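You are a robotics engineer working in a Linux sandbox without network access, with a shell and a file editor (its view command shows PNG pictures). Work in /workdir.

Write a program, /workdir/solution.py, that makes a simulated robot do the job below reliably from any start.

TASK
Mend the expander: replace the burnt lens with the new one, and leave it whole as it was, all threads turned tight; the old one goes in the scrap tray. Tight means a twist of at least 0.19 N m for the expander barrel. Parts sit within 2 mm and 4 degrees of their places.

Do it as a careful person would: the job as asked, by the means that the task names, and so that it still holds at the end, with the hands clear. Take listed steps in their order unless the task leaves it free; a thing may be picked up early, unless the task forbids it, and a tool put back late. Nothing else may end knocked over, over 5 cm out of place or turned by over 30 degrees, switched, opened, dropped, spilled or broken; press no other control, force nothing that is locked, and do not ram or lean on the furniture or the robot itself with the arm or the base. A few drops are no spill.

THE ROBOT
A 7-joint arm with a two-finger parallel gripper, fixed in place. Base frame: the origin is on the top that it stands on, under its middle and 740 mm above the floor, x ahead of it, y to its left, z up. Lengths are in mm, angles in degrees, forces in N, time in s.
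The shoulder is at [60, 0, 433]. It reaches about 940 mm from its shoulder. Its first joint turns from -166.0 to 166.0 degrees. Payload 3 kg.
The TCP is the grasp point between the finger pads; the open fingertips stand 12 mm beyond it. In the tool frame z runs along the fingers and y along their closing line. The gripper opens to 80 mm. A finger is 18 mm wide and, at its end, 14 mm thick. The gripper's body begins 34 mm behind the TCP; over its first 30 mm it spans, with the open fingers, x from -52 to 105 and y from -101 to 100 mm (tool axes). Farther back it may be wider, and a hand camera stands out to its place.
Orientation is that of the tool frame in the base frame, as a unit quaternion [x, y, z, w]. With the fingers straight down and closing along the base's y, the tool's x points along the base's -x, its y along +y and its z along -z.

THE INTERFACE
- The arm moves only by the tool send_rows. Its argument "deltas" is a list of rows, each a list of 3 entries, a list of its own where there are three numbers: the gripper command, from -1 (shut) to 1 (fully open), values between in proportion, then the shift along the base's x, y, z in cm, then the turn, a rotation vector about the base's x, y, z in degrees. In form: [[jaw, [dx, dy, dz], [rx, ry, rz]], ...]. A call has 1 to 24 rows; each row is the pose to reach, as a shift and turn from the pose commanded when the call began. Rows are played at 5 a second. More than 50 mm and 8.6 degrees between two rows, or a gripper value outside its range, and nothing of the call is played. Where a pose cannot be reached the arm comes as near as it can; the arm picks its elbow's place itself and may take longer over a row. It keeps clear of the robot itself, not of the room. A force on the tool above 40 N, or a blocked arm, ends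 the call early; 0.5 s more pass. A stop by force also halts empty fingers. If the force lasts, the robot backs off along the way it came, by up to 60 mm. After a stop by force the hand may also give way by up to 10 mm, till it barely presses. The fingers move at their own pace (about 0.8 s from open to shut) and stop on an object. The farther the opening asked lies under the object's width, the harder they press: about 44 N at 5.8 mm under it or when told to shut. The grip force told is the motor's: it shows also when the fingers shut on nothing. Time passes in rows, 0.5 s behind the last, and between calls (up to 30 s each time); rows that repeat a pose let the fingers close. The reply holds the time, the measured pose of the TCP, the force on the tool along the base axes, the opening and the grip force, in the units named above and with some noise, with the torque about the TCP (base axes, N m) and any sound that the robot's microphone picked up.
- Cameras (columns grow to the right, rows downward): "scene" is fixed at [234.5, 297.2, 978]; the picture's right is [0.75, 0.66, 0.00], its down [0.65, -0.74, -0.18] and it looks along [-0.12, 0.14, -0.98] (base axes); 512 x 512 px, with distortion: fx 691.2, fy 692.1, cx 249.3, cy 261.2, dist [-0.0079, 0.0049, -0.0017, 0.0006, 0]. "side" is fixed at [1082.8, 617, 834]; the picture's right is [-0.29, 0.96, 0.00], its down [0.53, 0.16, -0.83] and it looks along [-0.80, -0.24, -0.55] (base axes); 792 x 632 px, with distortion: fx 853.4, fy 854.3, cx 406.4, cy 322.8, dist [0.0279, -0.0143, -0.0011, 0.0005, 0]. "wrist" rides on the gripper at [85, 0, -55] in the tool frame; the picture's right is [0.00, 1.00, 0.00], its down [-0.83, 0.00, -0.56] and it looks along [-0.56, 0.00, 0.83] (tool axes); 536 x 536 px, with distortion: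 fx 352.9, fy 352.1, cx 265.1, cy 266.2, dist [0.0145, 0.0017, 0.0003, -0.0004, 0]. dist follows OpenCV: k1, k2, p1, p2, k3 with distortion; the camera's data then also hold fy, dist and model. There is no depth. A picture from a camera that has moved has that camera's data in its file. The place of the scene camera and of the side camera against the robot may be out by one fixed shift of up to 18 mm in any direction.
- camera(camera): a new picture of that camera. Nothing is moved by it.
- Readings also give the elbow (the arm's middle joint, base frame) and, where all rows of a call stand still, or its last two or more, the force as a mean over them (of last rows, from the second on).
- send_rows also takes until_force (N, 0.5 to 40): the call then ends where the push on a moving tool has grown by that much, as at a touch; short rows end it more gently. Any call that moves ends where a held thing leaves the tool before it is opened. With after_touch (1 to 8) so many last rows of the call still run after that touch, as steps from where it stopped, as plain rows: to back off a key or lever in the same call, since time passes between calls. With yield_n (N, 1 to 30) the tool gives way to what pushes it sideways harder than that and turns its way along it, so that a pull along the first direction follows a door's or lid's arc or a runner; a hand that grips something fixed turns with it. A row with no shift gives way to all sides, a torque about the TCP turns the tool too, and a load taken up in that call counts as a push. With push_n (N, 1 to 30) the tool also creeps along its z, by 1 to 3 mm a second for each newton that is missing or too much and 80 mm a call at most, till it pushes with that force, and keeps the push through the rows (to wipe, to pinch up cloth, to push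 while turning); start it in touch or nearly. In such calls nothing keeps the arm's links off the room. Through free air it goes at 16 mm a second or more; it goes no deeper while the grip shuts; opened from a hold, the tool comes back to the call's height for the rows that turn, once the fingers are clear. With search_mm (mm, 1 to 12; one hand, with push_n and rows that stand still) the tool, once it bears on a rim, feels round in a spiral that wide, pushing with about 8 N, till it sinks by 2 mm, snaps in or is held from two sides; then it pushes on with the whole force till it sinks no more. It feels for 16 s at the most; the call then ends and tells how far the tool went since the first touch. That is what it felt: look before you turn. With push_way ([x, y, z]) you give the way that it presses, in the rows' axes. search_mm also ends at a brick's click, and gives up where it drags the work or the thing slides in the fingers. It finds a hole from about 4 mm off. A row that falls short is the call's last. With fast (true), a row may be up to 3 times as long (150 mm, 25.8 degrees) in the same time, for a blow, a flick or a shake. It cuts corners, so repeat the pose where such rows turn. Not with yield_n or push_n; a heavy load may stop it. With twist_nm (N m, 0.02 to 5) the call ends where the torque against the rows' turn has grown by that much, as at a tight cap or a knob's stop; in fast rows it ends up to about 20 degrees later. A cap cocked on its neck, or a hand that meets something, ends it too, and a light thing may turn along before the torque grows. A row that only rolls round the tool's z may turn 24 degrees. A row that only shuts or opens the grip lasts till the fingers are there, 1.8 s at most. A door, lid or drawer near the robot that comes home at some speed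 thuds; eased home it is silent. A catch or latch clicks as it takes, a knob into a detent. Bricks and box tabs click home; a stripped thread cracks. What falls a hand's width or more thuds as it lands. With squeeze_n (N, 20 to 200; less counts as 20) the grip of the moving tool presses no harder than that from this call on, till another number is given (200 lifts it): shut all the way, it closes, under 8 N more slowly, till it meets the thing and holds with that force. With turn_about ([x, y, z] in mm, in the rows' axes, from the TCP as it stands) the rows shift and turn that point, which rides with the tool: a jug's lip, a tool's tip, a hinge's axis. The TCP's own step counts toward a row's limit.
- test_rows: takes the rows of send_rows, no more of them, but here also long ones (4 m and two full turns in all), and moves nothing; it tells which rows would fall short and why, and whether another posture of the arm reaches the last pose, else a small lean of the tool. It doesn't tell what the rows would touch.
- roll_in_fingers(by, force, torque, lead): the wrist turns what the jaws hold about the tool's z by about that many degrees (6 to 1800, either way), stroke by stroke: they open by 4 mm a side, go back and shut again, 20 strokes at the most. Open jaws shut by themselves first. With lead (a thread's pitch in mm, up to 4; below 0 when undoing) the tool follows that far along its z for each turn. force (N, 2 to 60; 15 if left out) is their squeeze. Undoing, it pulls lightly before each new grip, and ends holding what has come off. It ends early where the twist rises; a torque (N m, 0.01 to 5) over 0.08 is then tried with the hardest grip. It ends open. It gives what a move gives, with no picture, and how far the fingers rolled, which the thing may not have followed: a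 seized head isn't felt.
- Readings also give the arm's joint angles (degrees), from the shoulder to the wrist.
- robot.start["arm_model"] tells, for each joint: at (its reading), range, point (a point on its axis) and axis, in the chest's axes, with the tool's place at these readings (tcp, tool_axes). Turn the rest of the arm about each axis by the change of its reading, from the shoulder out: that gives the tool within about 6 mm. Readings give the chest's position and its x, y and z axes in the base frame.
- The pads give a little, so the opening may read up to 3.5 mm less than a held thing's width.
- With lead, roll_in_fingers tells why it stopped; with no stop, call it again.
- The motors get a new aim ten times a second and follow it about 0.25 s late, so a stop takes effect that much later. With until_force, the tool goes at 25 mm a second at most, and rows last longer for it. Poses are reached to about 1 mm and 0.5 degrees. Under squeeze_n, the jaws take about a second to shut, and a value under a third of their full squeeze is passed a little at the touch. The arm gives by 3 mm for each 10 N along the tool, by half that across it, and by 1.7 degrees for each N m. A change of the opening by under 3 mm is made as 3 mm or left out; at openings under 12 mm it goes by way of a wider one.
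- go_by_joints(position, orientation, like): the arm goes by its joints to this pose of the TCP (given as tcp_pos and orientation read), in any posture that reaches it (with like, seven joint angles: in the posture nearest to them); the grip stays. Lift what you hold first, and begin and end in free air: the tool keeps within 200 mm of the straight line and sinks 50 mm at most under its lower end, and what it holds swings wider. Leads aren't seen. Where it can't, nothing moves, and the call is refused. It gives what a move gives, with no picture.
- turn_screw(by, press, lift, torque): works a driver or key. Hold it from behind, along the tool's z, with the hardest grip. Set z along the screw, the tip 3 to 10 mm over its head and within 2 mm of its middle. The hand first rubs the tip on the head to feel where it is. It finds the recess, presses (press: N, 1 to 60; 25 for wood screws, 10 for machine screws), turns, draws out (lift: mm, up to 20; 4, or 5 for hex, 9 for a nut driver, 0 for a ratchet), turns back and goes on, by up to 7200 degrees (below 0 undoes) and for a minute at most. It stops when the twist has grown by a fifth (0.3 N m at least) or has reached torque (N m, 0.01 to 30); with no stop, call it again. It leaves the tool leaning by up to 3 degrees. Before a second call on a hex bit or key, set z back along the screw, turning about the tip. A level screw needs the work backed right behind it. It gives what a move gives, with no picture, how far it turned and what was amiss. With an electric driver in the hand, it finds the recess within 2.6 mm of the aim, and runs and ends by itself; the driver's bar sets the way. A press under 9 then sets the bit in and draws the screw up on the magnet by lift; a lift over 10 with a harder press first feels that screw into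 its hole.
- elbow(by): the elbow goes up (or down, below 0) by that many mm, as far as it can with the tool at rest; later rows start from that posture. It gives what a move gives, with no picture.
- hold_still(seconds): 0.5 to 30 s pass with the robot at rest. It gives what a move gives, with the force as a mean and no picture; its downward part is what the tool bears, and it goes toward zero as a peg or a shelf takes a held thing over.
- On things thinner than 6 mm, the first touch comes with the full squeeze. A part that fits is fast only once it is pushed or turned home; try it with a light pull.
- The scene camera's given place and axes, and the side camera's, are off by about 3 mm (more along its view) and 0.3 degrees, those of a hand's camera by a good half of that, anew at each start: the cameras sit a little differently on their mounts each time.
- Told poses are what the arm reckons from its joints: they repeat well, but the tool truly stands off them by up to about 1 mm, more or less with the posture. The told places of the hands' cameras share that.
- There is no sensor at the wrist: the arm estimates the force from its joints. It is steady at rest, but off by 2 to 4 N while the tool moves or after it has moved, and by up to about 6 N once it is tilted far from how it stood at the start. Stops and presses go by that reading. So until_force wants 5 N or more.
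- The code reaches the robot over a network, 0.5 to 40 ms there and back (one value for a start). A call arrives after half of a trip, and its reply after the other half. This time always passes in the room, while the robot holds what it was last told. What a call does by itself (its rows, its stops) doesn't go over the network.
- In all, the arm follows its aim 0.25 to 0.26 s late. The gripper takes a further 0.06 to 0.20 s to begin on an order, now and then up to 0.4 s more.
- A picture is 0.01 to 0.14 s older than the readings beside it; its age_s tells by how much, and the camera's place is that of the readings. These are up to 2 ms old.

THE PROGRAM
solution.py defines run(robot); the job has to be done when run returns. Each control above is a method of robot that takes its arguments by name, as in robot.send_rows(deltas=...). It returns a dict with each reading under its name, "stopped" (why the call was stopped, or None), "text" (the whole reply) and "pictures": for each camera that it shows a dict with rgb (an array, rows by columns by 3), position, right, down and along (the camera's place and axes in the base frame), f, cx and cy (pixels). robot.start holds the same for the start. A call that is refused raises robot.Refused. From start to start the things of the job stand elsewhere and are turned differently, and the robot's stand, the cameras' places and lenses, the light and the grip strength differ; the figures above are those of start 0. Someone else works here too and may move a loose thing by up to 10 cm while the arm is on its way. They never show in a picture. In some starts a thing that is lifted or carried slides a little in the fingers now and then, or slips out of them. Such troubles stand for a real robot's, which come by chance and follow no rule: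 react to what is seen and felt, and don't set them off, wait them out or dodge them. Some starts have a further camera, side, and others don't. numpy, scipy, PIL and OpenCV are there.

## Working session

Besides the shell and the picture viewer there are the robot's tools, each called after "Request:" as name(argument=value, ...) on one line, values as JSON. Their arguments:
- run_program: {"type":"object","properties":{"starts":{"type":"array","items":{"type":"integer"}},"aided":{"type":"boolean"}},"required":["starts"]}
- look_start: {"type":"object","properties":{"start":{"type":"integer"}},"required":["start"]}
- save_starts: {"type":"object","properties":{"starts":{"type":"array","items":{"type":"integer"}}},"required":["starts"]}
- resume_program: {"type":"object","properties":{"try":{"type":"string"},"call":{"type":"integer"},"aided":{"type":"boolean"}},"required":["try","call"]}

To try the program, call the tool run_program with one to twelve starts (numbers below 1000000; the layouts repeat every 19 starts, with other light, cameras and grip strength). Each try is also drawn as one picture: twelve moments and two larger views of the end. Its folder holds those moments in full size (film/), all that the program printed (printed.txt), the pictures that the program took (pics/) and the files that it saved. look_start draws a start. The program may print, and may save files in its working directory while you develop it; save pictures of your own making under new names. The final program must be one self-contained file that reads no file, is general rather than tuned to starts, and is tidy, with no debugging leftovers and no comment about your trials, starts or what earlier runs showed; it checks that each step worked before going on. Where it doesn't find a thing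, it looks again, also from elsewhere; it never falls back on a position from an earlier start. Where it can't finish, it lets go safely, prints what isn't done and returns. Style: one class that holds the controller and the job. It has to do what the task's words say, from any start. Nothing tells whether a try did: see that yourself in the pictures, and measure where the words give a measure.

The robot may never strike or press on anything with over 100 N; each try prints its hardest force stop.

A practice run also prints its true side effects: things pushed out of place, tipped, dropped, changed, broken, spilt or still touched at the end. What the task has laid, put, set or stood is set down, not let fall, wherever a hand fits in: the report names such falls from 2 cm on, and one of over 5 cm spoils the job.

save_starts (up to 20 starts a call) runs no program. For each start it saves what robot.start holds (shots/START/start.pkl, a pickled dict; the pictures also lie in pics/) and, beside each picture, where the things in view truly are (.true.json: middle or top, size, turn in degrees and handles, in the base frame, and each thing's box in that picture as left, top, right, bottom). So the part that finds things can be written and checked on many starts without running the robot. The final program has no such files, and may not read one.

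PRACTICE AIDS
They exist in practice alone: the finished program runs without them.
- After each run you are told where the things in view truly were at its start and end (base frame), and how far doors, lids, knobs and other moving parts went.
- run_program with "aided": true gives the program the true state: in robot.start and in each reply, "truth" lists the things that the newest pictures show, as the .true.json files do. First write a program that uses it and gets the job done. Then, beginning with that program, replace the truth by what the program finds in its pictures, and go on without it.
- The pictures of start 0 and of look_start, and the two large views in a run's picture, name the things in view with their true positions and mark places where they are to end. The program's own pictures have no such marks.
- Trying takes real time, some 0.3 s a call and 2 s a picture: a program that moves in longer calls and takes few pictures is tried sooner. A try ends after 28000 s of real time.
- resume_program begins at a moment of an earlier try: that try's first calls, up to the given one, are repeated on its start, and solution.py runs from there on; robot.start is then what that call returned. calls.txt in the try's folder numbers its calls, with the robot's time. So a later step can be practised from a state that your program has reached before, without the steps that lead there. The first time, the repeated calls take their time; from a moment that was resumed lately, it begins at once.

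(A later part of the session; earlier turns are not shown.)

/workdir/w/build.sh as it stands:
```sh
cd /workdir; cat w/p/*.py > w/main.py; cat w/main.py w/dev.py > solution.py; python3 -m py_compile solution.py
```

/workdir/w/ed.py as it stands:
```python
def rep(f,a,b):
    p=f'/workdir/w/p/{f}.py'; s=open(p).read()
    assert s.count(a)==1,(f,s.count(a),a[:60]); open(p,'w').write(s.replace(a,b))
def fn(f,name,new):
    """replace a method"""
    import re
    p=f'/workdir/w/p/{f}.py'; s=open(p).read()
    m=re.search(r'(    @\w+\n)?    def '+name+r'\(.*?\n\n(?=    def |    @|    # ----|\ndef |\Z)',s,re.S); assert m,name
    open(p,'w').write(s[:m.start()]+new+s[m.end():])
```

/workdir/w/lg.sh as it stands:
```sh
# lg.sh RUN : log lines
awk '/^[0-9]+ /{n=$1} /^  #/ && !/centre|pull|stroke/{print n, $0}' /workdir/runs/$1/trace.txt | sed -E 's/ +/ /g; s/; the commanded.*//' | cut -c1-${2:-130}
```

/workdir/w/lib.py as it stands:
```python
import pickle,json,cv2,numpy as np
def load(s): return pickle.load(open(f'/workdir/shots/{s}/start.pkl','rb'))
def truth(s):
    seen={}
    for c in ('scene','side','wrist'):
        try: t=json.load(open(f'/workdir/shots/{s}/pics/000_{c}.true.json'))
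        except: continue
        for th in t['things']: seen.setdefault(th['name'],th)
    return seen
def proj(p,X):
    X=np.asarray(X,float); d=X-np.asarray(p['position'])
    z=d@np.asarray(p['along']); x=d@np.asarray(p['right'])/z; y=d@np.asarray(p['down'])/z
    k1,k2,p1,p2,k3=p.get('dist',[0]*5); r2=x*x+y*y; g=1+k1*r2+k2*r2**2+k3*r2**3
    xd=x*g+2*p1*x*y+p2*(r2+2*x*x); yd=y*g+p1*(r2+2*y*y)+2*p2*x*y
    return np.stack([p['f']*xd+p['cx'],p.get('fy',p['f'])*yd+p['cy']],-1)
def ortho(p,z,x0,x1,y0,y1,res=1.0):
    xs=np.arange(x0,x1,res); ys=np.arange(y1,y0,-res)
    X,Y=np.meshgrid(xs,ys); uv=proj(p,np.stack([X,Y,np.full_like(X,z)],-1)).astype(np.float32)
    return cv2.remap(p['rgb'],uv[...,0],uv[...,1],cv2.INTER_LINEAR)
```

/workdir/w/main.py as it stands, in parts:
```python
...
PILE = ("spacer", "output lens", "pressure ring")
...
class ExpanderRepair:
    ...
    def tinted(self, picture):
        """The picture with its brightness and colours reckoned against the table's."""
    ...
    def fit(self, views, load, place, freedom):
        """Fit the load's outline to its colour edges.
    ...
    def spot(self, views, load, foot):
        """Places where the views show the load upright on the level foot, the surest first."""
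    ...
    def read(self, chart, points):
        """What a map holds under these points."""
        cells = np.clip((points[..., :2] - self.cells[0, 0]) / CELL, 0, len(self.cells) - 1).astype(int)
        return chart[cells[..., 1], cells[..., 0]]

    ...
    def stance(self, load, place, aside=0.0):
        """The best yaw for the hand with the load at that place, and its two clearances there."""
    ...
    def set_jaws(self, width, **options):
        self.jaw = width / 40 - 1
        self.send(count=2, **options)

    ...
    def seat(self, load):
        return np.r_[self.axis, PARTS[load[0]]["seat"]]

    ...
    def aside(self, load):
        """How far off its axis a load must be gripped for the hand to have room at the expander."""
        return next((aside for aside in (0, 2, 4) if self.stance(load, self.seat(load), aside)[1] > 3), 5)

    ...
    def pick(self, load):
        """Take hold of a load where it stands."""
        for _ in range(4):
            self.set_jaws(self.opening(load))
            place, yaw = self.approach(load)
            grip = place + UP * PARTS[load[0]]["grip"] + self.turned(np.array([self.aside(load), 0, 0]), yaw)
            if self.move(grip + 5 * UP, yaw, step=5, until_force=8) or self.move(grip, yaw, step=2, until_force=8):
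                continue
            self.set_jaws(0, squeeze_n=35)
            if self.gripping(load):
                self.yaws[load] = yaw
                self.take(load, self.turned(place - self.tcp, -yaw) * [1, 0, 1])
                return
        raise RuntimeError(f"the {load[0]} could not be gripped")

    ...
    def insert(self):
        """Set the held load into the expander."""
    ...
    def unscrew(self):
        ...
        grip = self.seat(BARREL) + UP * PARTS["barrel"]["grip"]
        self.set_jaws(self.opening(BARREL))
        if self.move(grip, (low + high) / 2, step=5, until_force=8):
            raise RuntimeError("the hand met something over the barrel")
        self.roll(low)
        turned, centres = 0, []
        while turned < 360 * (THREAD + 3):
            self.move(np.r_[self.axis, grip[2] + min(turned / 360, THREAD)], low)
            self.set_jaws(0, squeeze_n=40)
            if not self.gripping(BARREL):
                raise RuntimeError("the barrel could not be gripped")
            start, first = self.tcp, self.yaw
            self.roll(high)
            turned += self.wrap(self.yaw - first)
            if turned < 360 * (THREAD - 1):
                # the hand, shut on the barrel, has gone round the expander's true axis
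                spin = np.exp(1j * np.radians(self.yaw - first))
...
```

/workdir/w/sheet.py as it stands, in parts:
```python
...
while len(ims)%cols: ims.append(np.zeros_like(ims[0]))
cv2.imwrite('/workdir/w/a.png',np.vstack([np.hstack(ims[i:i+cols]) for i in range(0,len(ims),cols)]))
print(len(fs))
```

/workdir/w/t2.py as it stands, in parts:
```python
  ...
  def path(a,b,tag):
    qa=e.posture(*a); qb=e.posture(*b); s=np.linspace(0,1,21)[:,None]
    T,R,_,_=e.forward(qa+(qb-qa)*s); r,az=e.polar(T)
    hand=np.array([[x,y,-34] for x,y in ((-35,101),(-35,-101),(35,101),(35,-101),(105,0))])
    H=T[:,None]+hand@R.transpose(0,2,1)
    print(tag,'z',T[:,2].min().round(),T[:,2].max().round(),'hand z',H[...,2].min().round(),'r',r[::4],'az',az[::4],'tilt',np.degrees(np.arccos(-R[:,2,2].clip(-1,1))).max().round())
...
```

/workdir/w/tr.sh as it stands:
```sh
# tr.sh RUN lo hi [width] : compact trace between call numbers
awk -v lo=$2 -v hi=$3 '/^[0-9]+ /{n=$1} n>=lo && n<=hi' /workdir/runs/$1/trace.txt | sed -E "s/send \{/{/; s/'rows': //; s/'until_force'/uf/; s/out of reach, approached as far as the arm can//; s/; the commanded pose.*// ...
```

Request:
run_program(starts=[5,15], aided=true)

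```text
start 5: the program ran to its end; ended at 10 s after 68 calls; force stops 0; side effects: none; picture: runs/022_start5/film.png
truly, at the start (base frame, mm): new lens middle [64.0, 331.0, 9.0], turned -2.0 degrees; output lens middle [129.0, 267.0, 83.0], turned 45.0 degrees; pressure ring middle [129.0, 267.0, 95.0], turned 45.0 degrees; expander barrel middle [129.0, 267.0, 69.0], turned 45.0 degrees; exp scrap top [282.0, 204.0, 4.0], turned -112.0 degrees; slotted post middle [303.0, 595.0, 55.0], turned 43.0 degrees; expander leaflet middle [-78.0, 444.0, 133.0], turned 54.0 degrees; beam dump middle [366.0, 659.0, 18.0], turned 45.0 degrees; guard roof middle [430.0, 518.0, 16.0], turned 45.0 degrees; scrap tray middle [282.0, 204.0, 13.0], turned -112.0 degrees
truly, at the end (base frame, mm): new lens middle [64.0, 331.0, 9.0], turned -2.0 degrees; output lens middle [129.0, 267.0, 83.0], turned 45.0 degrees; pressure ring middle [129.0, 267.0, 95.0], turned 45.0 degrees; expander barrel middle [129.0, 267.0, 69.0], turned 45.0 degrees; exp scrap top [282.0, 204.0, 4.0], turned -112.0 degrees; scrap tray middle [282.0, 204.0, 13.0], turned -112.0 degrees; expander leaflet middle [-78.0, 444.0, 133.0], turned 54.0 degrees; slotted post middle [303.0, 595.0, 55.0], turned 43.0 degrees; guard roof middle [430.0, 518.0, 16.0], turned 45.0 degrees
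[[-164.0, 164.0], [-99.0, 99.0], [-164.0, 164.0], [6.0, 174.0], [-164.0, 164.0], [-33.0, 179.0], [-209.0, 119.0]]
0 0 [44, 54, 54, 54, 54, 66, 66]
0 3 [44, 52, 54, 44, 54, 66, 66]
0 5 [44, 44, 44, 44, 44, 66, 66]
0 7 [44, 44, 44, 44, 44, 64, 66]
0 10 [44, 44, 44, 44, 44, 62, 66]
6 0 [60, 60, 60, 60, 60, 68, 68]
-6 0 [44, 44, 44, 44, 44, 64, 66]
10 0 [64, 64, 64, 64, 64, 68, 68]
-10 0 [44, 44, 44, 44, 44, 64, 68]
[[ 0.98  0.    0.17]
 [ 0.   -1.   -0.  ]
 [ 0.17  0.   -0.98]]

start 15: the program ran to its end; ended at 10 s after 68 calls; force stops 0; side effects: none; picture: runs/022_start15/film.png
truly, at the start (base frame, mm): new lens middle [384.0, 212.0, 9.0], turned -87.0 degrees; output lens middle [200.0, 196.0, 83.0], turned 45.0 degrees; pressure ring middle [200.0, 196.0, 95.0], turned 45.0 degrees; expander barrel middle [200.0, 196.0, 69.0], turned 45.0 degrees; exp scrap top [305.0, 326.0, 4.0], turned -137.0 degrees; expander leaflet middle [61.0, 472.0, 133.0], turned 44.0 degrees; scrap tray middle [305.0, 326.0, 13.0], turned -137.0 degrees; slotted post middle [373.0, 525.0, 55.0], turned 43.0 degrees
truly, at the end (base frame, mm): new lens middle [384.0, 212.0, 9.0], turned -87.0 degrees; output lens middle [200.0, 196.0, 83.0], turned 45.0 degrees; pressure ring middle [200.0, 196.0, 95.0], turned 45.0 degrees; expander barrel middle [200.0, 196.0, 69.0], turned 45.0 degrees; exp scrap top [305.0, 326.0, 4.0], turned -137.0 degrees; scrap tray middle [305.0, 326.0, 13.0], turned -137.0 degrees; expander leaflet middle [61.0, 472.0, 133.0], turned 44.0 degrees; slotted post middle [373.0, 525.0, 55.0], turned 43.0 degrees; guard roof middle [501.0, 447.0, 16.0], turned 45.0 degrees
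[[-164.0, 164.0], [-99.0, 99.0], [-164.0, 164.0], [6.0, 174.0], [-164.0, 164.0], [-33.0, 179.0], [-209.0, 119.0]]
0 0 [54, 44, 54, 52, 44, 66, 76]
0 3 [44, 44, 44, 44, 44, 64, 76]
0 5 [44, 44, 44, 44, 44, 64, 76]
0 7 [44, 44, 44, 44, 44, 58, 76]
0 10 [44, 44, 44, 44, 44, 44, 66]
6 0 [60, 60, 60, 60, 44, 76, 76]
-6 0 [44, 44, 44, 44, 44, 62, 76]
10 0 [64, 64, 64, 64, 62, 76, 76]
-10 0 [44, 44, 44, 44, 44, 56, 76]
[[ 0.98  0.    0.17]
 [ 0.   -1.   -0.  ]
 [ 0.17  0.   -0.98]]
```

```bash
cd /workdir; grep -E "stroke|pull|final" runs/021_start15/trace.txt | cut -c1-60 | tr '\n' ';'; echo; awk '/^[0-9]+ /{n=$1} n>=290' runs/021_start15/trace.txt | cut -c1-250;  grep -E "centre" runs/021_start15/trace.txt runs/021_start5/trace.txt | cut -d: -f2 | cut -c10-90 | sed -E 's/([0-9]\.[0-9][0-9])[0-9]+/\1/g' | tr '\n' ';'
```

```text
  # pull 1090.14 0.0 True;  # pull 1188.73 0.0 True;  # pull 1288.08 0.0 True;  # pull 1386.87 0.0 True;  # pull 1485.31 6.8 False;  # stroke 99.4 [-0.31, 0.31, 0.06] False;  # stroke 198.43 [-0.1, 0.42, -0.03] False;  # stroke 297.73 [-0.05, 0.23, -0.06] False;  # stroke 397.23 [-0.21, -0.21, 0.09] False;  # stroke 496.27 [0.06, -0.28, 0.01] False;  # stroke 595.05 [0.16, 0.12, -0.06] False;  # stroke 694.09 [-0.23, -0.17, 0.03] False;  # stroke 792.98 [0.09, 0.29, -0.01] False;  # stroke 892.37 [-0.01, 0.18, 0.08] False;  # stroke 991.26 [-0.12, -0.31, 0.04] False;  # stroke 1090.66 [-0.35, 0.28, 0.03] False;  # stroke 1189.7 [0.11, 0.39, 0.0] False;  # stroke 1288.73 [-0.12, 0.39, -0.04] False;  # stroke 1388.24 [-0.08, -0.5, 0.07] False;  # stroke 1449.27 [0.3, 0.01, 0.17] True;  # final -7.92 [0.06, 0.21, 0.0] True;
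290 send {'rows': (2, 0.65, [0.0, 0.0, 0.0], [0.0, 0.0, 0.0])} R634 t422.8 p[199.5, 196.4, 88.1] yaw -39.2 tilt 0.0 F[-0.3, 0.5, -0.4] T[-0.13, 0.07, 0.0] w65.9 0.1 q[8, 27, 23, 159, -116, 11, 5]  
291 send {'rows': (5, 0.65, [0.0, 0.0, 0.0], [-0.0, 0.0, 99.0])} R635 t424.3 p[200.0, 196.0, 87.7] yaw 60.2 tilt 0.3 F[0.2, -0.6, -0.2] T[-0.09, -0.11, -0.09] w65.9 0.0 q[33, 26, 4, 155, -131, 2, -71]  
292 send {'rows': (1, 0.65, [-0.2, 0.1, -0.1], [-0.3, 0.1, -0.3])} R636 t425.0 p[199.7, 196.1, 87.6] yaw 59.4 tilt 0.4 F[-1.0, -0.3, 0.0] T[-0.12, -0.13, -0.02] w65.9 0.0 q[35, 26, 2, 155, -129, 2, -71]  
293 send {'squeeze_n': 40, 'rows': (2, -1.0, [0.0, 0.0, 0.0], [0.0, 0.0, 0.0])} R638 t426.6 p[199.7, 196.1, 87.6] yaw 59.3 tilt 0.1 F[4.8, -1.5, -7.3] T[0.21, 0.89, 0.01] w53.8 36.9 q[34, 26, 3, 155, -130, 2, -71]  
294 send {'twist_nm': 0.5, 'rows': (7, -1.0, [0.0, 0.0, 0.0], [0.1, -0.2, -98.5])} R641 t428.2 p[200.3, 196.2, 87.5] yaw -1.1 tilt 0.1 F[2.7, -3.5, 4.2] T[0.3, 0.01, 0.17] w53.1 35.3 q[17, 26, 16, 158, -119, 8, -28] stopped in row 6: the torque grew 
  # stroke 1449.27 [0.3, 0.01, 0.17] True
295 send {'twist_nm': 0.6, 'rows': (14, -1.0, [0.0, 0.0, 0.0], [-0.0, -0.0, -20.0])} R647 t431.1 p[200.2, 196.2, 87.5] yaw -9.1 tilt 0.2 F[0.7, -0.6, -0.9] T[0.06, 0.21, 0.0] w53.1 34.9 q[14, 26, 17, 158, -118, 8, -21] stopped in row 8: the torque gr
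  # final -7.92 [0.06, 0.21, 0.0] True
296 send {'rows': (2, 0.65, [0.0, 0.0, 0.0], [0.0, 0.0, 0.0])} R648 t432.2 p[200.2, 196.2, 87.4] yaw -9.1 tilt 0.2 F[-0.3, -0.6, -0.4] T[0.06, 0.02, 0.19] w66.2 0.0 q[14, 26, 17, 158, -118, 8, -21]  
297 send {'rows': (4, 0.65, [0.0, 0.0, 77.6], [0.0, 0.0, 0.0])} R650 t434.4 p[199.7, 196.4, 165.5] yaw -9.2 tilt 0.4 F[-1.4, 0.2, -0.3] T[0.0, -0.19, 0.05] w66.2 0.0 q[89, 15, -47, 157, -135, -17, 9]  
e (199.72+196.14j) [199.73 196.15];e (199.69+196.13j) [199.7  196.13];e (199.95+196.11j) [199.83 196.12];e (199.83+195.95j) [199.9  196.04];e (199.80+196.03j) [199.86 196.04];e (199.90+196.20j) [199.85 196.06];e (199.76+196.07j) [199.83 196.07];e (199.79+196.14j) [199.81 196.11];e (199.92+196.05j) [199.84 196.1 ];e (199.77+195.90j) [199.83 196.07];e (129.5+266.69j) [129.5 266.7];e (129.65+266.89j) [129.65 266.89];e (129.61+266.71j) [129.63 266.8 ];e (129.63+266.61j) [129.62 266.66];e (129.38+266.57j) [129.55 266.63];e (129.36+266.62j) [129.46 266.6 ];e (129.5+266.6j) [129.47 266.6 ];e (129.57+266.70j) [129.46 266.63];e (129.41+266.87j) [129.45 266.68];e (129.79+266.46j) [129.53 266.66];
```

```bash
cd /workdir/w; cat > e.py <<'E'
from ed import *
rep('7job',"return next((aside for aside in (0, 2, 4) if self.stance(load, self.seat(load), aside)[1] > 3), 5)","return 0 if self.stance(load, self.seat(load))[1] > 8 else 5")
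rep('7job',"self.set_jaws(0, squeeze_n=35)","self.set_jaws(0, squeeze_n=40)")
E
python3 e.py; sh build.sh
```

```text
(no output)
```

Request:
run_program(starts=[5,12,1,0,3,7,9,4], aided=true)

```text
start 5: the program ran to its end; ended at 320 s after 220 calls; force stops 0; side effects: none; picture: runs/023_start5/film.png
truly, at the start (base frame, mm): new lens middle [64.0, 331.0, 9.0], turned -2.0 degrees; output lens middle [129.0, 267.0, 83.0], turned 45.0 degrees; pressure ring middle [129.0, 267.0, 95.0], turned 45.0 degrees; expander barrel middle [129.0, 267.0, 69.0], turned 45.0 degrees; exp scrap top [282.0, 204.0, 4.0], turned -112.0 degrees; slotted post middle [303.0, 595.0, 55.0], turned 43.0 degrees; expander leaflet middle [-78.0, 444.0, 133.0], turned 54.0 degrees; beam dump middle [366.0, 659.0, 18.0], turned 45.0 degrees; guard roof middle [430.0, 518.0, 16.0], turned 45.0 degrees; scrap tray middle [282.0, 204.0, 13.0], turned -112.0 degrees
truly, at the end (base frame, mm): new lens middle [130.0, 266.0, 46.0], turned 112.0 degrees; spacer tube middle [368.0, 296.0, 15.0], turned 12.0 degrees; output lens middle [368.0, 295.0, 33.0], turned 12.0 degrees; pressure ring middle [367.0, 295.0, 45.0], turned 11.0 degrees; expander barrel middle [236.0, 356.0, 39.0], turned -7.0 degrees; burnt lens middle [272.0, 208.0, 13.0], turned 45.0 degrees; exp scrap top [277.0, 205.0, 4.0], turned -111.0 degrees; scrap tray middle [277.0, 205.0, 13.0], turned -111.0 degrees; guard roof middle [430.0, 518.0, 16.0], turned 45.0 degrees; slotted post middle [303.0, 595.0, 55.0], turned 43.0 degrees; beam dump middle [366.0, 659.0, 18.0], turned 45.0 degrees; guard base middle [547.0, 698.0, 70.0], turned 45.0 degrees
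in mend
    self.pick(load)
    ~~~~~~~~~^^^^^^
  File "solution.py", line 588, in pick
    place, yaw = self.approach(load)
                 ~~~~~~~~~~~~~^^^^^^
  File "solution.py", line 582, in approach
    raise RuntimeError(f"the {load[0]} was not found")
RuntimeError: the spacer was not found

start 12: the program ran to its end; ended at 193 s after 129 calls; force stops 0; side effects: none; picture: runs/023_start12/film.png
truly, at the start (base frame, mm): new lens middle [49.0, 349.0, 9.0], turned -9.0 degrees; output lens middle [153.0, 330.0, 83.0], turned 90.0 degrees; pressure ring middle [153.0, 330.0, 95.0], turned 90.0 degrees; expander barrel middle [153.0, 330.0, 69.0], turned 90.0 degrees; exp scrap top [129.0, 543.0, 4.0], turned 88.0 degrees; scrap tray middle [129.0, 543.0, 13.0], turned 88.0 degrees; slotted post middle [43.0, 685.0, 55.0], turned 88.0 degrees; guard roof middle [188.0, 720.0, 16.0], turned 90.0 degrees; expander leaflet middle [-131.0, 447.0, 133.0], turned 99.0 degrees
truly, at the end (base frame, mm): new lens middle [49.0, 349.0, 9.0], turned -9.0 degrees; spacer tube middle [153.0, 330.0, 65.0], turned 93.0 degrees; output lens middle [153.0, 330.0, 83.0], turned 92.0 degrees; pressure ring middle [237.0, 440.0, 8.0], turned 93.0 degrees; expander barrel middle [284.0, 284.0, 39.0], turned 144.0 degrees; burnt lens middle [153.0, 330.0, 46.0], turned 90.0 degrees; exp scrap top [129.0, 543.0, 4.0], turned 88.0 degrees; scrap tray middle [129.0, 543.0, 13.0], turned 88.0 degrees; expander leaflet middle [-131.0, 447.0, 133.0], turned 99.0 degrees; slotted post middle [43.0, 685.0, 55.0], turned 88.0 degrees; guard roof middle [188.0, 720.0, 16.0], turned 90.0 degrees
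end
    self.pick(load)
    ~~~~~~~~~^^^^^^
  File "solution.py", line 588, in pick
    place, yaw = self.approach(load)
                 ~~~~~~~~~~~~~^^^^^^
  File "solution.py", line 582, in approach
    raise RuntimeError(f"the {load[0]} was not found")
RuntimeError: the burnt lens was not found

start 1: the program ran to its end; ended at 389 s after 239 calls; force stops 0; side effects: none; picture: runs/023_start1/film.png
truly, at the start (base frame, mm): new lens middle [30.0, -475.0, 9.0], turned 64.0 degrees; output lens middle [97.0, -280.0, 83.0], turned -90.0 degrees; pressure ring middle [97.0, -280.0, 95.0], turned -90.0 degrees; expander barrel middle [97.0, -280.0, 69.0], turned -90.0 degrees; exp scrap top [163.0, -451.0, 4.0], turned -103.0 degrees; scrap tray middle [163.0, -451.0, 13.0], turned -103.0 degrees; slotted post middle [207.0, -635.0, 55.0], turned -92.0 degrees; guard roof middle [62.0, -670.0, 16.0], turned -90.0 degrees; beam dump middle [207.0, -725.0, 18.0], turned -90.0 degrees
truly, at the end (base frame, mm): new lens middle [97.0, -280.0, 46.0], turned 8.0 degrees; output lens middle [97.0, -279.0, 83.0], turned 165.0 degrees; pressure ring middle [97.0, -279.0, 95.0], turned 165.0 degrees; expander barrel middle [97.0, -280.0, 69.0], turned -98.0 degrees; exp scrap top [163.0, -451.0, 4.0], turned -103.0 degrees; scrap tray middle [163.0, -451.0, 13.0], turned -103.0 degrees; expander leaflet middle [396.0, -194.0, 133.0], turned -93.0 degrees; slotted post middle [207.0, -635.0, 55.0], turned -92.0 degrees; guard roof middle [62.0, -670.0, 16.0], turned -90.0 degrees

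start 0: the program ran to its end; ended at 372 s after 232 calls; force stops 0; side effects: none; picture: runs/023_start0/film.png
truly, at the start (base frame, mm): new lens middle [234.0, 335.0, 9.0], turned 35.0 degrees; output lens middle [94.0, 302.0, 83.0], turned 45.0 degrees; pressure ring middle [94.0, 302.0, 95.0], turned 45.0 degrees; expander barrel middle [94.0, 302.0, 69.0], turned 45.0 degrees; exp scrap top [122.0, 473.0, 4.0], turned 52.0 degrees
truly, at the end (base frame, mm): new lens middle [94.0, 301.0, 46.0], turned 90.0 degrees; output lens middle [94.0, 301.0, 83.0], turned 19.0 degrees; pressure ring middle [94.0, 301.0, 95.0], turned 19.0 degrees; expander barrel middle [94.0, 302.0, 69.0], turned 57.0 degrees; burnt lens middle [121.0, 470.0, 13.0], turned 15.0 degrees; exp scrap top [122.0, 473.0, 4.0], turned 52.0 degrees; scrap tray middle [122.0, 473.0, 13.0], turned 52.0 degrees; expander leaflet middle [-66.0, 603.0, 133.0], turned 42.0 degrees; slotted post middle [267.0, 631.0, 55.0], turned 43.0 degrees; guard roof middle [394.0, 553.0, 16.0], turned 45.0 degrees

start 3: the program ran to its end; ended at 284 s after 190 calls; force stops 0; side effects: none; picture: runs/023_start3/film.png
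truly, at the start (base frame, mm): new lens middle [297.0, -6.0, 9.0], turned 123.0 degrees; output lens middle [280.0, 147.0, 83.0], turned 0.0 degrees; pressure ring middle [280.0, 147.0, 95.0], turned 0.0 degrees; expander barrel middle [280.0, 147.0, 69.0], turned 0.0 degrees; exp scrap top [411.0, 175.0, 4.0], turned -78.0 degrees; expander leaflet middle [303.0, 429.0, 133.0], turned 12.0 degrees; scrap tray middle [411.0, 175.0, 13.0], turned -78.0 degrees
truly, at the end (base frame, mm): new lens middle [280.0, 147.0, 46.0], turned 123.0 degrees; spacer tube middle [512.0, 285.0, 15.0], turned -69.0 degrees; output lens middle [512.0, 285.0, 33.0], turned -69.0 degrees; pressure ring middle [511.0, 285.0, 45.0], turned -69.0 degrees; expander barrel middle [428.0, 45.0, 39.0], turned -90.0 degrees; burnt lens middle [412.0, 173.0, 13.0], turned -78.0 degrees; exp scrap top [411.0, 175.0, 4.0], turned -78.0 degrees; slotted post middle [635.0, 257.0, 55.0], turned -2.0 degrees; scrap tray middle [411.0, 175.0, 13.0], turned -78.0 degrees; beam dump middle [725.0, 257.0, 18.0], turned 0.0 degrees; guard roof middle [670.0, 112.0, 16.0], turned 0.0 degrees; expander leaflet middle [303.0, 429.0, 133.0], turned 12.0 degrees; guard leaflet middle [880.0, 435.0, 133.0], turned 0.0 degrees; guard base middle [880.0, 157.0, 70.0], turned 0.0 degrees; knurled nut middle [817.0, 12.0, 15.0], turned 0.0 degrees; knurled nut middle [859.0, 12.0, 15.0], turned 0.0 degrees
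in mend
    self.pick(load)
    ~~~~~~~~~^^^^^^
  File "solution.py", line 588, in pick
    place, yaw = self.approach(load)
                 ~~~~~~~~~~~~~^^^^^^
  File "solution.py", line 582, in approach
    raise RuntimeError(f"the {load[0]} was not found")
RuntimeError: the spacer was not found

start 7: the program ran to its end; ended at 244 s after 153 calls; force stops 0; side effects: none; picture: runs/023_start7/film.png
truly, at the start (base frame, mm): new lens middle [347.0, -17.0, 9.0], turned 150.0 degrees; output lens middle [280.0, 97.0, 83.0], turned 0.0 degrees; pressure ring middle [280.0, 97.0, 95.0], turned 0.0 degrees; expander barrel middle [280.0, 97.0, 69.0], turned 0.0 degrees; exp scrap top [419.0, 124.0, 4.0], turned 118.0 degrees; scrap tray middle [419.0, 124.0, 13.0], turned 118.0 degrees; slotted post middle [635.0, 207.0, 55.0], turned -2.0 degrees; expander leaflet middle [304.0, 388.0, 133.0], turned 1.0 degrees; guard roof middle [670.0, 62.0, 16.0], turned 0.0 degrees; beam dump middle [725.0, 207.0, 18.0], turned 0.0 degrees
truly, at the end (base frame, mm): new lens middle [280.0, 97.0, 46.0], turned 147.0 degrees; spacer tube middle [525.0, 200.0, 15.0], turned 123.0 degrees; output lens middle [525.0, 200.0, 33.0], turned 123.0 degrees; pressure ring middle [525.0, 200.0, 45.0], turned 123.0 degrees; expander barrel middle [476.0, -76.0, 39.0], turned -97.0 degrees; burnt lens middle [419.0, 124.0, 13.0], turned -12.0 degrees; exp scrap top [419.0, 124.0, 4.0], turned 118.0 degrees; slotted post middle [635.0, 207.0, 55.0], turned -2.0 degrees; scrap tray middle [419.0, 124.0, 13.0], turned 118.0 degrees; beam dump middle [725.0, 207.0, 18.0], turned 0.0 degrees; guard roof middle [670.0, 62.0, 16.0], turned 0.0 degrees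; expander leaflet middle [304.0, 388.0, 133.0], turned 1.0 degrees; guard base middle [880.0, 107.0, 70.0], turned 0.0 degrees; knurled nut middle [817.0, -38.0, 15.0], turned 0.0 degrees; guard leaflet middle [880.0, 385.0, 133.0], turned 0.0 degrees; knurled nut middle [859.0, -38.0, 15.0], turned 0.0 degrees
 "solution.py", line 724, in mend
    self.pick(load)
    ~~~~~~~~~^^^^^^
  File "solution.py", line 588, in pick
    place, yaw = self.approach(load)
                 ~~~~~~~~~~~~~^^^^^^
  File "solution.py", line 574, in approach
    raise RuntimeError("lost " + load[0])
RuntimeError: lost spacer

start 9: the program ran to its end; ended at 281 s after 185 calls; force stops 0; side effects: none; picture: runs/023_start9/film.png
truly, at the start (base frame, mm): new lens middle [261.0, 327.0, 9.0], turned 105.0 degrees; output lens middle [94.0, 302.0, 83.0], turned 45.0 degrees; pressure ring middle [94.0, 302.0, 95.0], turned 45.0 degrees; expander barrel middle [94.0, 302.0, 69.0], turned 45.0 degrees; exp scrap top [178.0, 454.0, 4.0], turned 27.0 degrees; guard roof middle [394.0, 553.0, 16.0], turned 45.0 degrees; scrap tray middle [178.0, 454.0, 13.0], turned 27.0 degrees; slotted post middle [267.0, 631.0, 55.0], turned 43.0 degrees; knurled nut middle [569.0, 586.0, 15.0], turned 45.0 degrees
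truly, at the end (base frame, mm): new lens middle [94.0, 302.0, 46.0], turned 168.0 degrees; spacer tube middle [127.0, 656.0, 15.0], turned -9.0 degrees; output lens middle [127.0, 656.0, 33.0], turned -9.0 degrees; pressure ring middle [127.0, 655.0, 45.0], turned -9.0 degrees; expander barrel middle [223.0, 188.0, 39.0], turned -15.0 degrees; exp scrap top [178.0, 454.0, 4.0], turned 27.0 degrees; slotted post middle [267.0, 631.0, 55.0], turned 43.0 degrees; scrap tray middle [178.0, 454.0, 13.0], turned 27.0 degrees; guard roof middle [394.0, 553.0, 16.0], turned 45.0 degrees; expander leaflet middle [-141.0, 463.0, 133.0], turned 43.0 degrees; guard leaflet middle [314.0, 930.0, 133.0], turned 45.0 degrees; guard base middle [511.0, 733.0, 70.0], turned 45.0 degrees
in mend
    self.pick(load)
    ~~~~~~~~~^^^^^^
  File "solution.py", line 588, in pick
    place, yaw = self.approach(load)
                 ~~~~~~~~~~~~~^^^^^^
  File "solution.py", line 582, in approach
    raise RuntimeError(f"the {load[0]} was not found")
RuntimeError: the spacer was not found

start 4: the program ran to its end; ended at 382 s after 237 calls; force stops 0; side effects: none; picture: runs/023_start4/film.png
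truly, at the start (base frame, mm): new lens middle [180.0, -280.0, 9.0], turned 153.0 degrees; output lens middle [97.0, -280.0, 83.0], turned -90.0 degrees; pressure ring middle [97.0, -280.0, 95.0], turned -90.0 degrees; expander barrel middle [97.0, -280.0, 69.0], turned -90.0 degrees; exp scrap top [175.0, -489.0, 4.0], turned -88.0 degrees; scrap tray middle [175.0, -489.0, 13.0], turned -88.0 degrees; slotted post middle [207.0, -635.0, 55.0], turned -92.0 degrees; expander leaflet middle [364.0, -250.0, 133.0], turned -95.0 degrees
truly, at the end (base frame, mm): new lens middle [97.0, -280.0, 46.0], turned 154.0 degrees; output lens middle [97.0, -280.0, 83.0], turned -91.0 degrees; pressure ring middle [97.0, -279.0, 95.0], turned -90.0 degrees; expander barrel middle [97.0, -280.0, 69.0], turned -141.0 degrees; exp scrap top [175.0, -489.0, 4.0], turned -88.0 degrees; scrap tray middle [175.0, -489.0, 13.0], turned -88.0 degrees; expander leaflet middle [364.0, -250.0, 133.0], turned -95.0 degrees; slotted post middle [207.0, -635.0, 55.0], turned -92.0 degrees; guard roof middle [62.0, -670.0, 16.0], turned -90.0 degrees
```

```bash
cd /workdir; for s in 5 12 3 7 9; do echo == $s; sh w/lg.sh 023_start$s 120 | grep -v "hold" | uniq -f2 | sed 's/ # / /' | tail -12; done; sh w/lg.sh 023_start12 | grep hold; sh w/tr.sh 023_start12 82 104 150
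```

```text
== 5
142 inspect burnt lens [129.45 266.64 37. ] [129.45 267.11 37. ]
152 scrapped [282.4 206.79 67.62] 0.2
161 inspect new lens [ 65.36 331.61 0. ] [ 65.13 331.26 0. ]
174 inserted new lens 3.2 [0.5 0.39 3.2 ]
175 pressed [ 0.5 0.69 -0.1 ]
179 check [130.28 266.9 37. ] [129.45 266.64]
187 inspect spacer [367.93 295.12 0. ] None
193 inspect spacer [367.98 295.09 0. ] None
199 inspect spacer [367.73 295.2 0. ] None
205 inspect spacer [367.96 295.03 0. ] None
211 inspect spacer [367.81 295.09 0. ] None
217 inspect spacer [367.86 295.09 0. ] None
== 12
11 barrel [153.64 329.07 30. ] [0.57] [152.07 328.2 ] -145.67 24.33
67 parked barrel [284. 284. 0.] -0.1
78 calibrated [153.34 330.15 50. 0. 0. -0.07 0.02 1.19] [0.72 0.58 0.86] was [152.76 329.92]
84 inspect spacer [152.76 329.92 50. ] [153.18 330.3 50. ]
94 parked spacer [236. 440. 0.] -2.3
101 inspect burnt lens [152.76 329.92 37. ] None
== 3
102 parked spacer [512. 284.08 0. ] 0.3
110 inspect burnt lens [280.07 146.67 37. ] [279.6 146.47 37. ]
126 scrapped [411.15 172.31 11.31] -0.2
135 inspect new lens [297.2 -6.47 0. ] [296.37 -6.71 0. ]
145 inserted new lens 0.3 [-0.23 0.24 0.3 ]
149 check [279.58 146.87 37. ] [280.07 146.67]
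157 inspect spacer [511.44 284. 0. ] None
163 inspect spacer [511.66 284.04 0. ] None
169 inspect spacer [511.38 283.99 0. ] None
175 inspect spacer [511.45 284.1 0. ] None
181 inspect spacer [511.47 284.07 0. ] None
187 inspect spacer [511.6 284.05 0. ] None
== 7
12 barrel [278.22 97.54 30. ] [0.45] [280.51 95.88] -59.06 110.94
71 parked barrel [476. -75.92 0. ] -0.5
83 calibrated [280.15 96.92 50. 0. 0. 1.04 -1.21 -4.14] [0.8 0.8 0.95] was [279.62 97.15]
89 inspect spacer [279.62 97.15 50. ] [279.95 96.9 50. ]
102 parked spacer [524. 200.08 0. ] -0.1
110 inspect burnt lens [279.62 97.15 37. ] [280.38 97.04 37. ]
121 scrapped [421.04 124.63 28.07] 0.0
130 inspect new lens [348.1 -16.8 0. ] [347.33 -16.96 0. ]
138 slid [ 0.18 0.37 -2.67]
140 inserted new lens 0.23 [0.31 0.15 0.23]
144 check [279.88 97.42 37. ] [279.62 97.15]
== 9
98 parked spacer [127.9 655.91 0. ] 0.3
106 inspect burnt lens [ 94.35 302.55 37. ] [ 94.23 303.28 37. ]
119 scrapped [175.5 454.71 26.57] 0.2
127 inspect new lens [262.15 326.65 0. ] [261.51 326.84 0. ]
140 inserted new lens 0.2 [-0.12 -0.26 0.2 ]
144 check [ 94.27 302.7 37. ] [ 94.35 302.55]
152 inspect spacer [126.63 656.17 0. ] None
158 inspect spacer [126.72 656.12 0. ] None
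164 inspect spacer [126.59 656.16 0. ] None
170 inspect spacer [126.57 656.44 0. ] None
176 inspect spacer [126.56 656.15 0. ] None
182 inspect spacer [126.93 656.19 0. ] None
61 # hold barrel [ 1.47 0.1 -55.32] [-0.06 0.74] [0.41] reckoned [ -0. -0. -57.6]
65 # hold barrel [ 1.79 -0.38 -55.31] [-0.47 0.22] [0.73] reckoned [ -0. -0. -57.6]
88 # hold spacer [ -0.61 0.32 -25.88] [-0.27 0.1 ] [0.36] reckoned [ -0.32 0. -25.8 ]
92 # hold spacer [ -0.32 -0. -25.8 ] [0. 0.] [0.] reckoned [ -0.32 0. -25.8 ]
82 test_rows {(5,0.45,[0.1,0.5,-61.4])} every row is in reach
83 {uf: 10,(1,0.45,[0.1,0.5,-2.4])} R238 t133.6 p[152.5,330.5,132.3] yaw 14.3 tilt 0.3 F[-3.0,-0.2,0.8] w57.7 0.2 q[73,14,0,163,-4,2,-116]  
84 camera []
  # inspect spacer [152.76 329.92  50.  ] [153.18 330.3   50.  ]
85 {uf: 8,(11,0.45,[0.3,-0.6,-51.3])} R243 t137.2 p[152.9,329.8,81.7] yaw 14.4 tilt 0.3 F[-3.8,1.7,2.2] w57.7 0.0 q[73,26,-1,159,-5,-5,-115]  
86 {uf: 8,(3,0.45,[-0.1,0.1,-5.7])} R244 t138.3 p[153.2,329.5,75.8] yaw 14.4 tilt 0.3 F[-4.8,1.2,0.6] w57.7 0.0 q[74,27,-1,159,-5,-6,-115]  
87 {'squeeze_n': 40,(2,-1.0,[0.0,0.0,0.0])} R252 t139.9 p[153.2,329.5,75.8] yaw 14.4 tilt 0.3 F[-4.8,1.6,0.2] w41.2 26.6 q[74,27,-1,159,-5,-6,-115]  
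88 camera []
  # hold spacer [ -0.61   0.32 -25.88] [-0.27  0.1 ] [0.36] reckoned [ -0.32   0.   -25.8 ]
89 {(4,-1.0,[0.0,0.0,62.0])} R267 t142.2 p[152.9,329.9,137.2] yaw 14.4 tilt 0.2 F[-2.1,-0.5,1.0] w40.6 25.5 q[70,12,2,163,-6,3,-115]  
90 go_b {} R271 t143.6 p[236.1,440.3,137.4] yaw 14.1 tilt 0.2 F[-2.9,0.9,1.2] w40.6 25.7 q[66,23,1,140,-2,16,-124]  
91 test_rows {(8,-1.0,[0.2,-0.2,-114.4])} every row is in reach
92 camera [('pressure ring',[236.0,440.0,121.0],0),('beam dump',[43.0,775.0,18.0],0),('knurled nut',[288.0,867.0,15.0],0)]
  # hold spacer [ -0.32  -0.   -25.8 ] [0. 0.] [0.] reckoned [ -0.32   0.   -25.8 ]
93 {uf: 8,(21,-1.0,[0.2,-0.2,-103.6])} R285 t149.1 p[236.6,440.0,34.3] yaw 14.1 tilt 0.2 F[-1.8,1.7,0.3] w40.6 25.9 q[66,41,0,133,-4,5,-122]  
94 {uf: 6,(10,-1.0,[-0.3,0.1,-11.5])} R289 t151.6 p[236.0,439.7,23.5] yaw 14.6 tilt 0.3 F[-2.4,-1.4,3.8] w40.6 25.3 q[66,43,0,132,-5,3,-122]  
  # parked spacer [236. 440.   0.] -2.3
95 {(2,0.45,[0.0,0.0,0.0])} R291 t152.7 p[236.2,439.9,22.5] yaw 14.6 tilt 0.3 F[-1.7,-1.5,1.7] w57.7 0.1 q[67,43,0,132,-2,3,-124]  
96 {(2,0.45,[0.0,0.0,0.0])} R291 t153.6 p[236.2,439.9,22.6] yaw 14.6 tilt 0.3 F[-2.0,-1.5,1.7] w57.7 0.0 q[67,43,0,132,-2,3,-124]  
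97 {(6,0.45,[0.0,0.0,112.4])} R294 t155.5 p[236.1,439.9,135.4] yaw 14.6 tilt 0.3 F[-2.6,0.4,0.6] w57.7 0.0 q[67,23,0,140,-1,15,-125]  
98 go_b {} R296 t156.9 p[152.5,329.2,135.1] yaw 14.5 tilt 0.2 F[-4.6,-0.3,2.3] w57.7 0.0 q[71,13,1,164,-4,2,-117]  
99 test_rows {(6,0.45,[0.3,0.7,-82.4])} every row is in reach
100 {uf: 10,(3,0.45,[0.3,0.7,-50.1])} R301 t159.4 p[152.8,330.8,84.6] yaw 14.0 tilt 0.2 F[-3.7,-0.8,-0.8] w57.7 0.0 q[73,25,0,159,-5,-5,-115]  
101 camera [('pressure ring',[237.0,440.0,8.0],0)]
  # inspect burnt lens [152.76 329.92  37.  ] None
102 {(3,0.45,[0.0,0.0,50.4])} R309 t161.6 p[152.8,330.1,135.1] yaw 14.0 tilt 0.1 F[-1.3,1.2,1.9] w57.7 0.2 q[70,13,1,163,-5,3,-115]  
103 go_b {} R310 t162.3 p[152.8,330.3,135.5] yaw 14.0 tilt 0.2 F[-2.5,0.7,2.2] w57.7 0.0 q[70,13,2,163,-5,3,-115]  
104 test_rows {(6,0.45,[-0.0,-0.4,-82.8])} every row is in reach
```

```bash
cd /workdir; cat > w/rl.py <<'E'
"""replay helpers: pictures of a run with their camera data"""
import pickle,glob,cv2,numpy as np,sys,os
sys.path.insert(0,'/workdir/w')
from lib import load
exec(open('/workdir/w/main.py').read())
np.set_printoptions(precision=2,suppress=True,linewidth=200)
class R: pass
def openrun(name):
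    L=pickle.load(open(f'/workdir/runs/{name}/log.pkl','rb')); fs=sorted(glob.glob(f'/workdir/runs/{name}/pics/*_wrist.png'))
    fs=[f for f in fs if not os.path.basename(f).startswith('000')]
    assert len(fs)==len(L['pics']),(len(fs),len(L['pics']))
    P={}; T={}
    for f,(n,rep,pics,last) in zip(fs,L['pics']):
        for t in rep.get('truth',[]) or []: T[t['name']]=t
        P[n]=dict(pics['wrist'],rgb=cv2.imread(f)[...,::-1].copy(),last=last,truth=dict(T),shown={t['name'] for t in rep.get('truth',[]) or []})
    r=R(); r.start=load(int(name.split('start')[1])%19); e=ExpanderRepair(r); e.log=lambda *a:None
    ks=sorted(P)[:3]; e.table_colour=np.median([P[k]['rgb'][40:330,140:400] for k in ks],(0,1,2)).astype(np.float32)
    for l in open(f'/workdir/runs/{name}/trace.txt'):
        if 'calibrated' in l: e.mount=np.array(l.split('[')[1].split(']')[0].split(),float)[-3:]
    return e,P
def sheet(ims,cols=4,sz=400,fn='/workdir/w/a.png'):
    out=[]
    for lab,im in ims:
        if im.dtype!=np.uint8: im=(np.clip(im,0,1)*255).astype(np.uint8)
        if im.ndim==2: im=np.dstack([im]*3)
        im=cv2.resize(np.ascontiguousarray(im[...,::-1]),(sz,sz),interpolation=cv2.INTER_AREA); cv2.putText(im,str(lab),(5,18),0,0.55,(0,255,0),2); out.append(im)
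    while len(out)%cols: out.append(np.zeros_like(out[0]))
    cv2.imwrite(fn,np.vstack([np.hstack(out[i:i+cols]) for i in range(0,len(out),cols)]))
E
cat > w/t5.py <<'E'
exec(open('/workdir/w/rl.py').read())
ims=[]
for name,n in (('023_start5',187),('023_start3',157),('023_start9',152),('023_start7',None)):
    e,P=openrun(name); n=n or sorted(P)[-3]; v=e.tinted(P[n]); c=P[n]['truth']['spacer tube']['centre']
    print(name,n,e.fit([v],PILE,[c[0],c[1],0],[20,20,0,0,0,0,0,0]),e.spot([v],PILE,0))
    ims+=[(name,P[n]['rgb']),('rgb=gold,green,blue',np.dstack([v['gold'],v['green'],v['blue']]))]
sheet(ims)
E
python3 w/t5.py
```

```text
023_start5 187 (array([367.88, 294.78,   0.  ,   0.  ,   0.  ,   0.  ,   0.  ,   0.  ]), array([0.19, 0.61, 0.72])) []
023_start3 157 (array([510.61, 284.63,   0.  ,   0.  ,   0.  ,   0.  ,   0.  ,   0.  ]), array([0.29, 0.26, 0.94])) []
023_start9 152 (array([125.94, 655.69,   0.  ,   0.  ,   0.  ,   0.  ,   0.  ,   0.  ]), array([0.16, 0.29, 0.82])) []
023_start7 150 (array([525.15, 200.51,   0.  ,   0.  ,   0.  ,   0.  ,   0.  ,   0.  ]), array([0.29, 0.48, 0.8 ])) []
```

View /workdir/w/a.png

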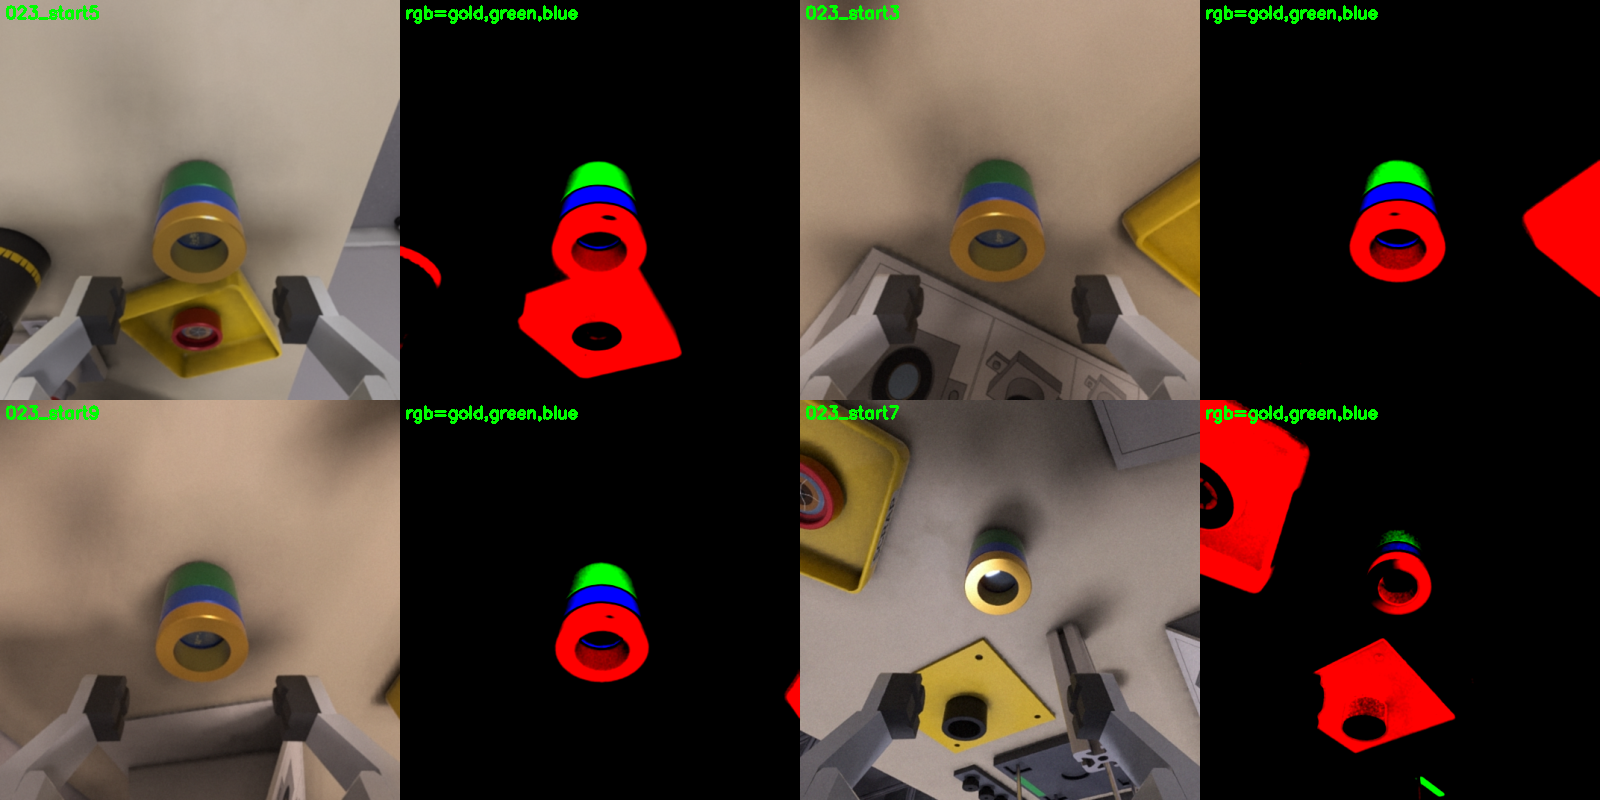

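```bash
cd /workdir; sh w/tr.sh 023_start5 146 160 190; grep -n "scrap tray" runs/023_start5/trace.txt | cut -c1-200; cat > w/t5.py <<'E'
exec(open('/workdir/w/rl.py').read())
ims=[]
for name,ns in (('023_start12',(61,65,88,92,101)),('023_start5',(142,150,158)),('023_start7',(69,110,119,138))):
    e,P=openrun(name)
    for n in ns:
        n=min(P,key=lambda k:abs(k-n)); ims.append((f'{name[4:]} {n}',P[n]['rgb']))
sheet(ims,sz=380)
E
python3 w/t5.py
```

```text
146 camera []
  # hold burnt lens [ -5.87  -0.39 -19.39] [ 0.44 -0.13] [0.96] reckoned [ -5.76  -0.   -19.3 ]
147 {(4,-1.0,[0.0,0.0,78.7])} R500 t218.4 p[129.2,271.7,135.4] yaw 90.6 tilt 0.5 F[-1.6,0.2,-1.8] w41.0 35.5 q[88,22,-22,147,-143,-14,-59]  
148 go_b {} R503 t220.0 p[277.0,212.2,135.0] yaw 90.2 tilt 0.2 F[-0.7,-0.8,-1.3] w41.0 35.7 q[57,24,-20,141,-150,-17,-80]  
149 test_rows {(8,-1.0,[-0.3,0.7,-115.3])} every row is in reach
150 camera [('spacer tube',[368.0,296.0,15.0],0),('burnt lens',[277.0,206.0,125.0],0)]
  # hold burnt lens [ -5.86  -0.4  -19.48] [0.05 0.12] [0.94] reckoned [ -5.76  -0.   -19.3 ]
151 {uf: 8,(21,-1.0,[-0.3,0.7,-103.7])} R517 t226.7 p[276.8,213.8,31.2] yaw 90.4 tilt 0.1 F[-0.6,-0.6,-0.5] w41.0 36.4 q[37,40,-3,136,-140,-3,-94]  
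152 {uf: 6,(10,-1.0,[-0.1,-0.9,-10.9])} R521 t229.2 p[276.8,213.0,23.5] yaw 90.4 tilt 0.1 F[-0.9,0.0,1.1] w41.0 35.9 q[36,42,-2,136,-141,-2,-94] stopped in row 10: FORCE
  # scrapped [282.4  206.79  67.62] 0.2
153 {(2,0.45,[0.0,0.0,0.0])} R522 t230.4 p[276.8,213.0,23.5] yaw 90.4 tilt 0.1 F[-1.1,-0.1,0.5] w58.1 0.1 q[36,42,-2,136,-141,-2,-94]  
154 {(2,0.45,[0.0,0.0,0.0])} R524 t231.3 p[276.8,213.0,23.5] yaw 90.4 tilt 0.1 F[-1.1,0.0,0.5] w58.1 0.1 q[36,42,-2,136,-141,-2,-94]  
155 {(6,0.45,[0.0,0.0,111.5])} R526 t233.1 p[275.8,213.6,135.3] yaw 90.4 tilt 0.2 F[-1.5,-1.4,-1.2] w58.1 0.0 q[61,24,-25,143,-142,-17,-88]  
156 go_b {} R528 t235.4 p[204.3,350.9,142.9] yaw 24.2 tilt 10.3 F[-1.1,-1.6,-1.2] w58.1 0.0 q[65,18,-12,153,-74,-7,-74]  
157 go_b {} R530 t237.8 p[67.6,330.1,134.9] yaw -24.7 tilt 0.2 F[-0.3,-0.4,-1.3] w58.1 0.0 q[87,12,0,165,-2,1,-64]  
158 test_rows {(8,0.45,[0.3,0.4,-119.2])} every row is in reach
159 camera [('scrap tray',[277.0,205.0,13.0],0)]
160 {uf: 10,(4,0.45,[-2.2,1.5,-86.9])} R538 t242.7 p[65.9,332.0,47.7] yaw -24.6 tilt 0.2 F[0.1,-0.9,-0.3] w58.1 0.1 q[89,34,-1,158,-3,-12,-63]  
187:159 camera [('scrap tray', [277.0, 205.0, 13.0], 0)]
```

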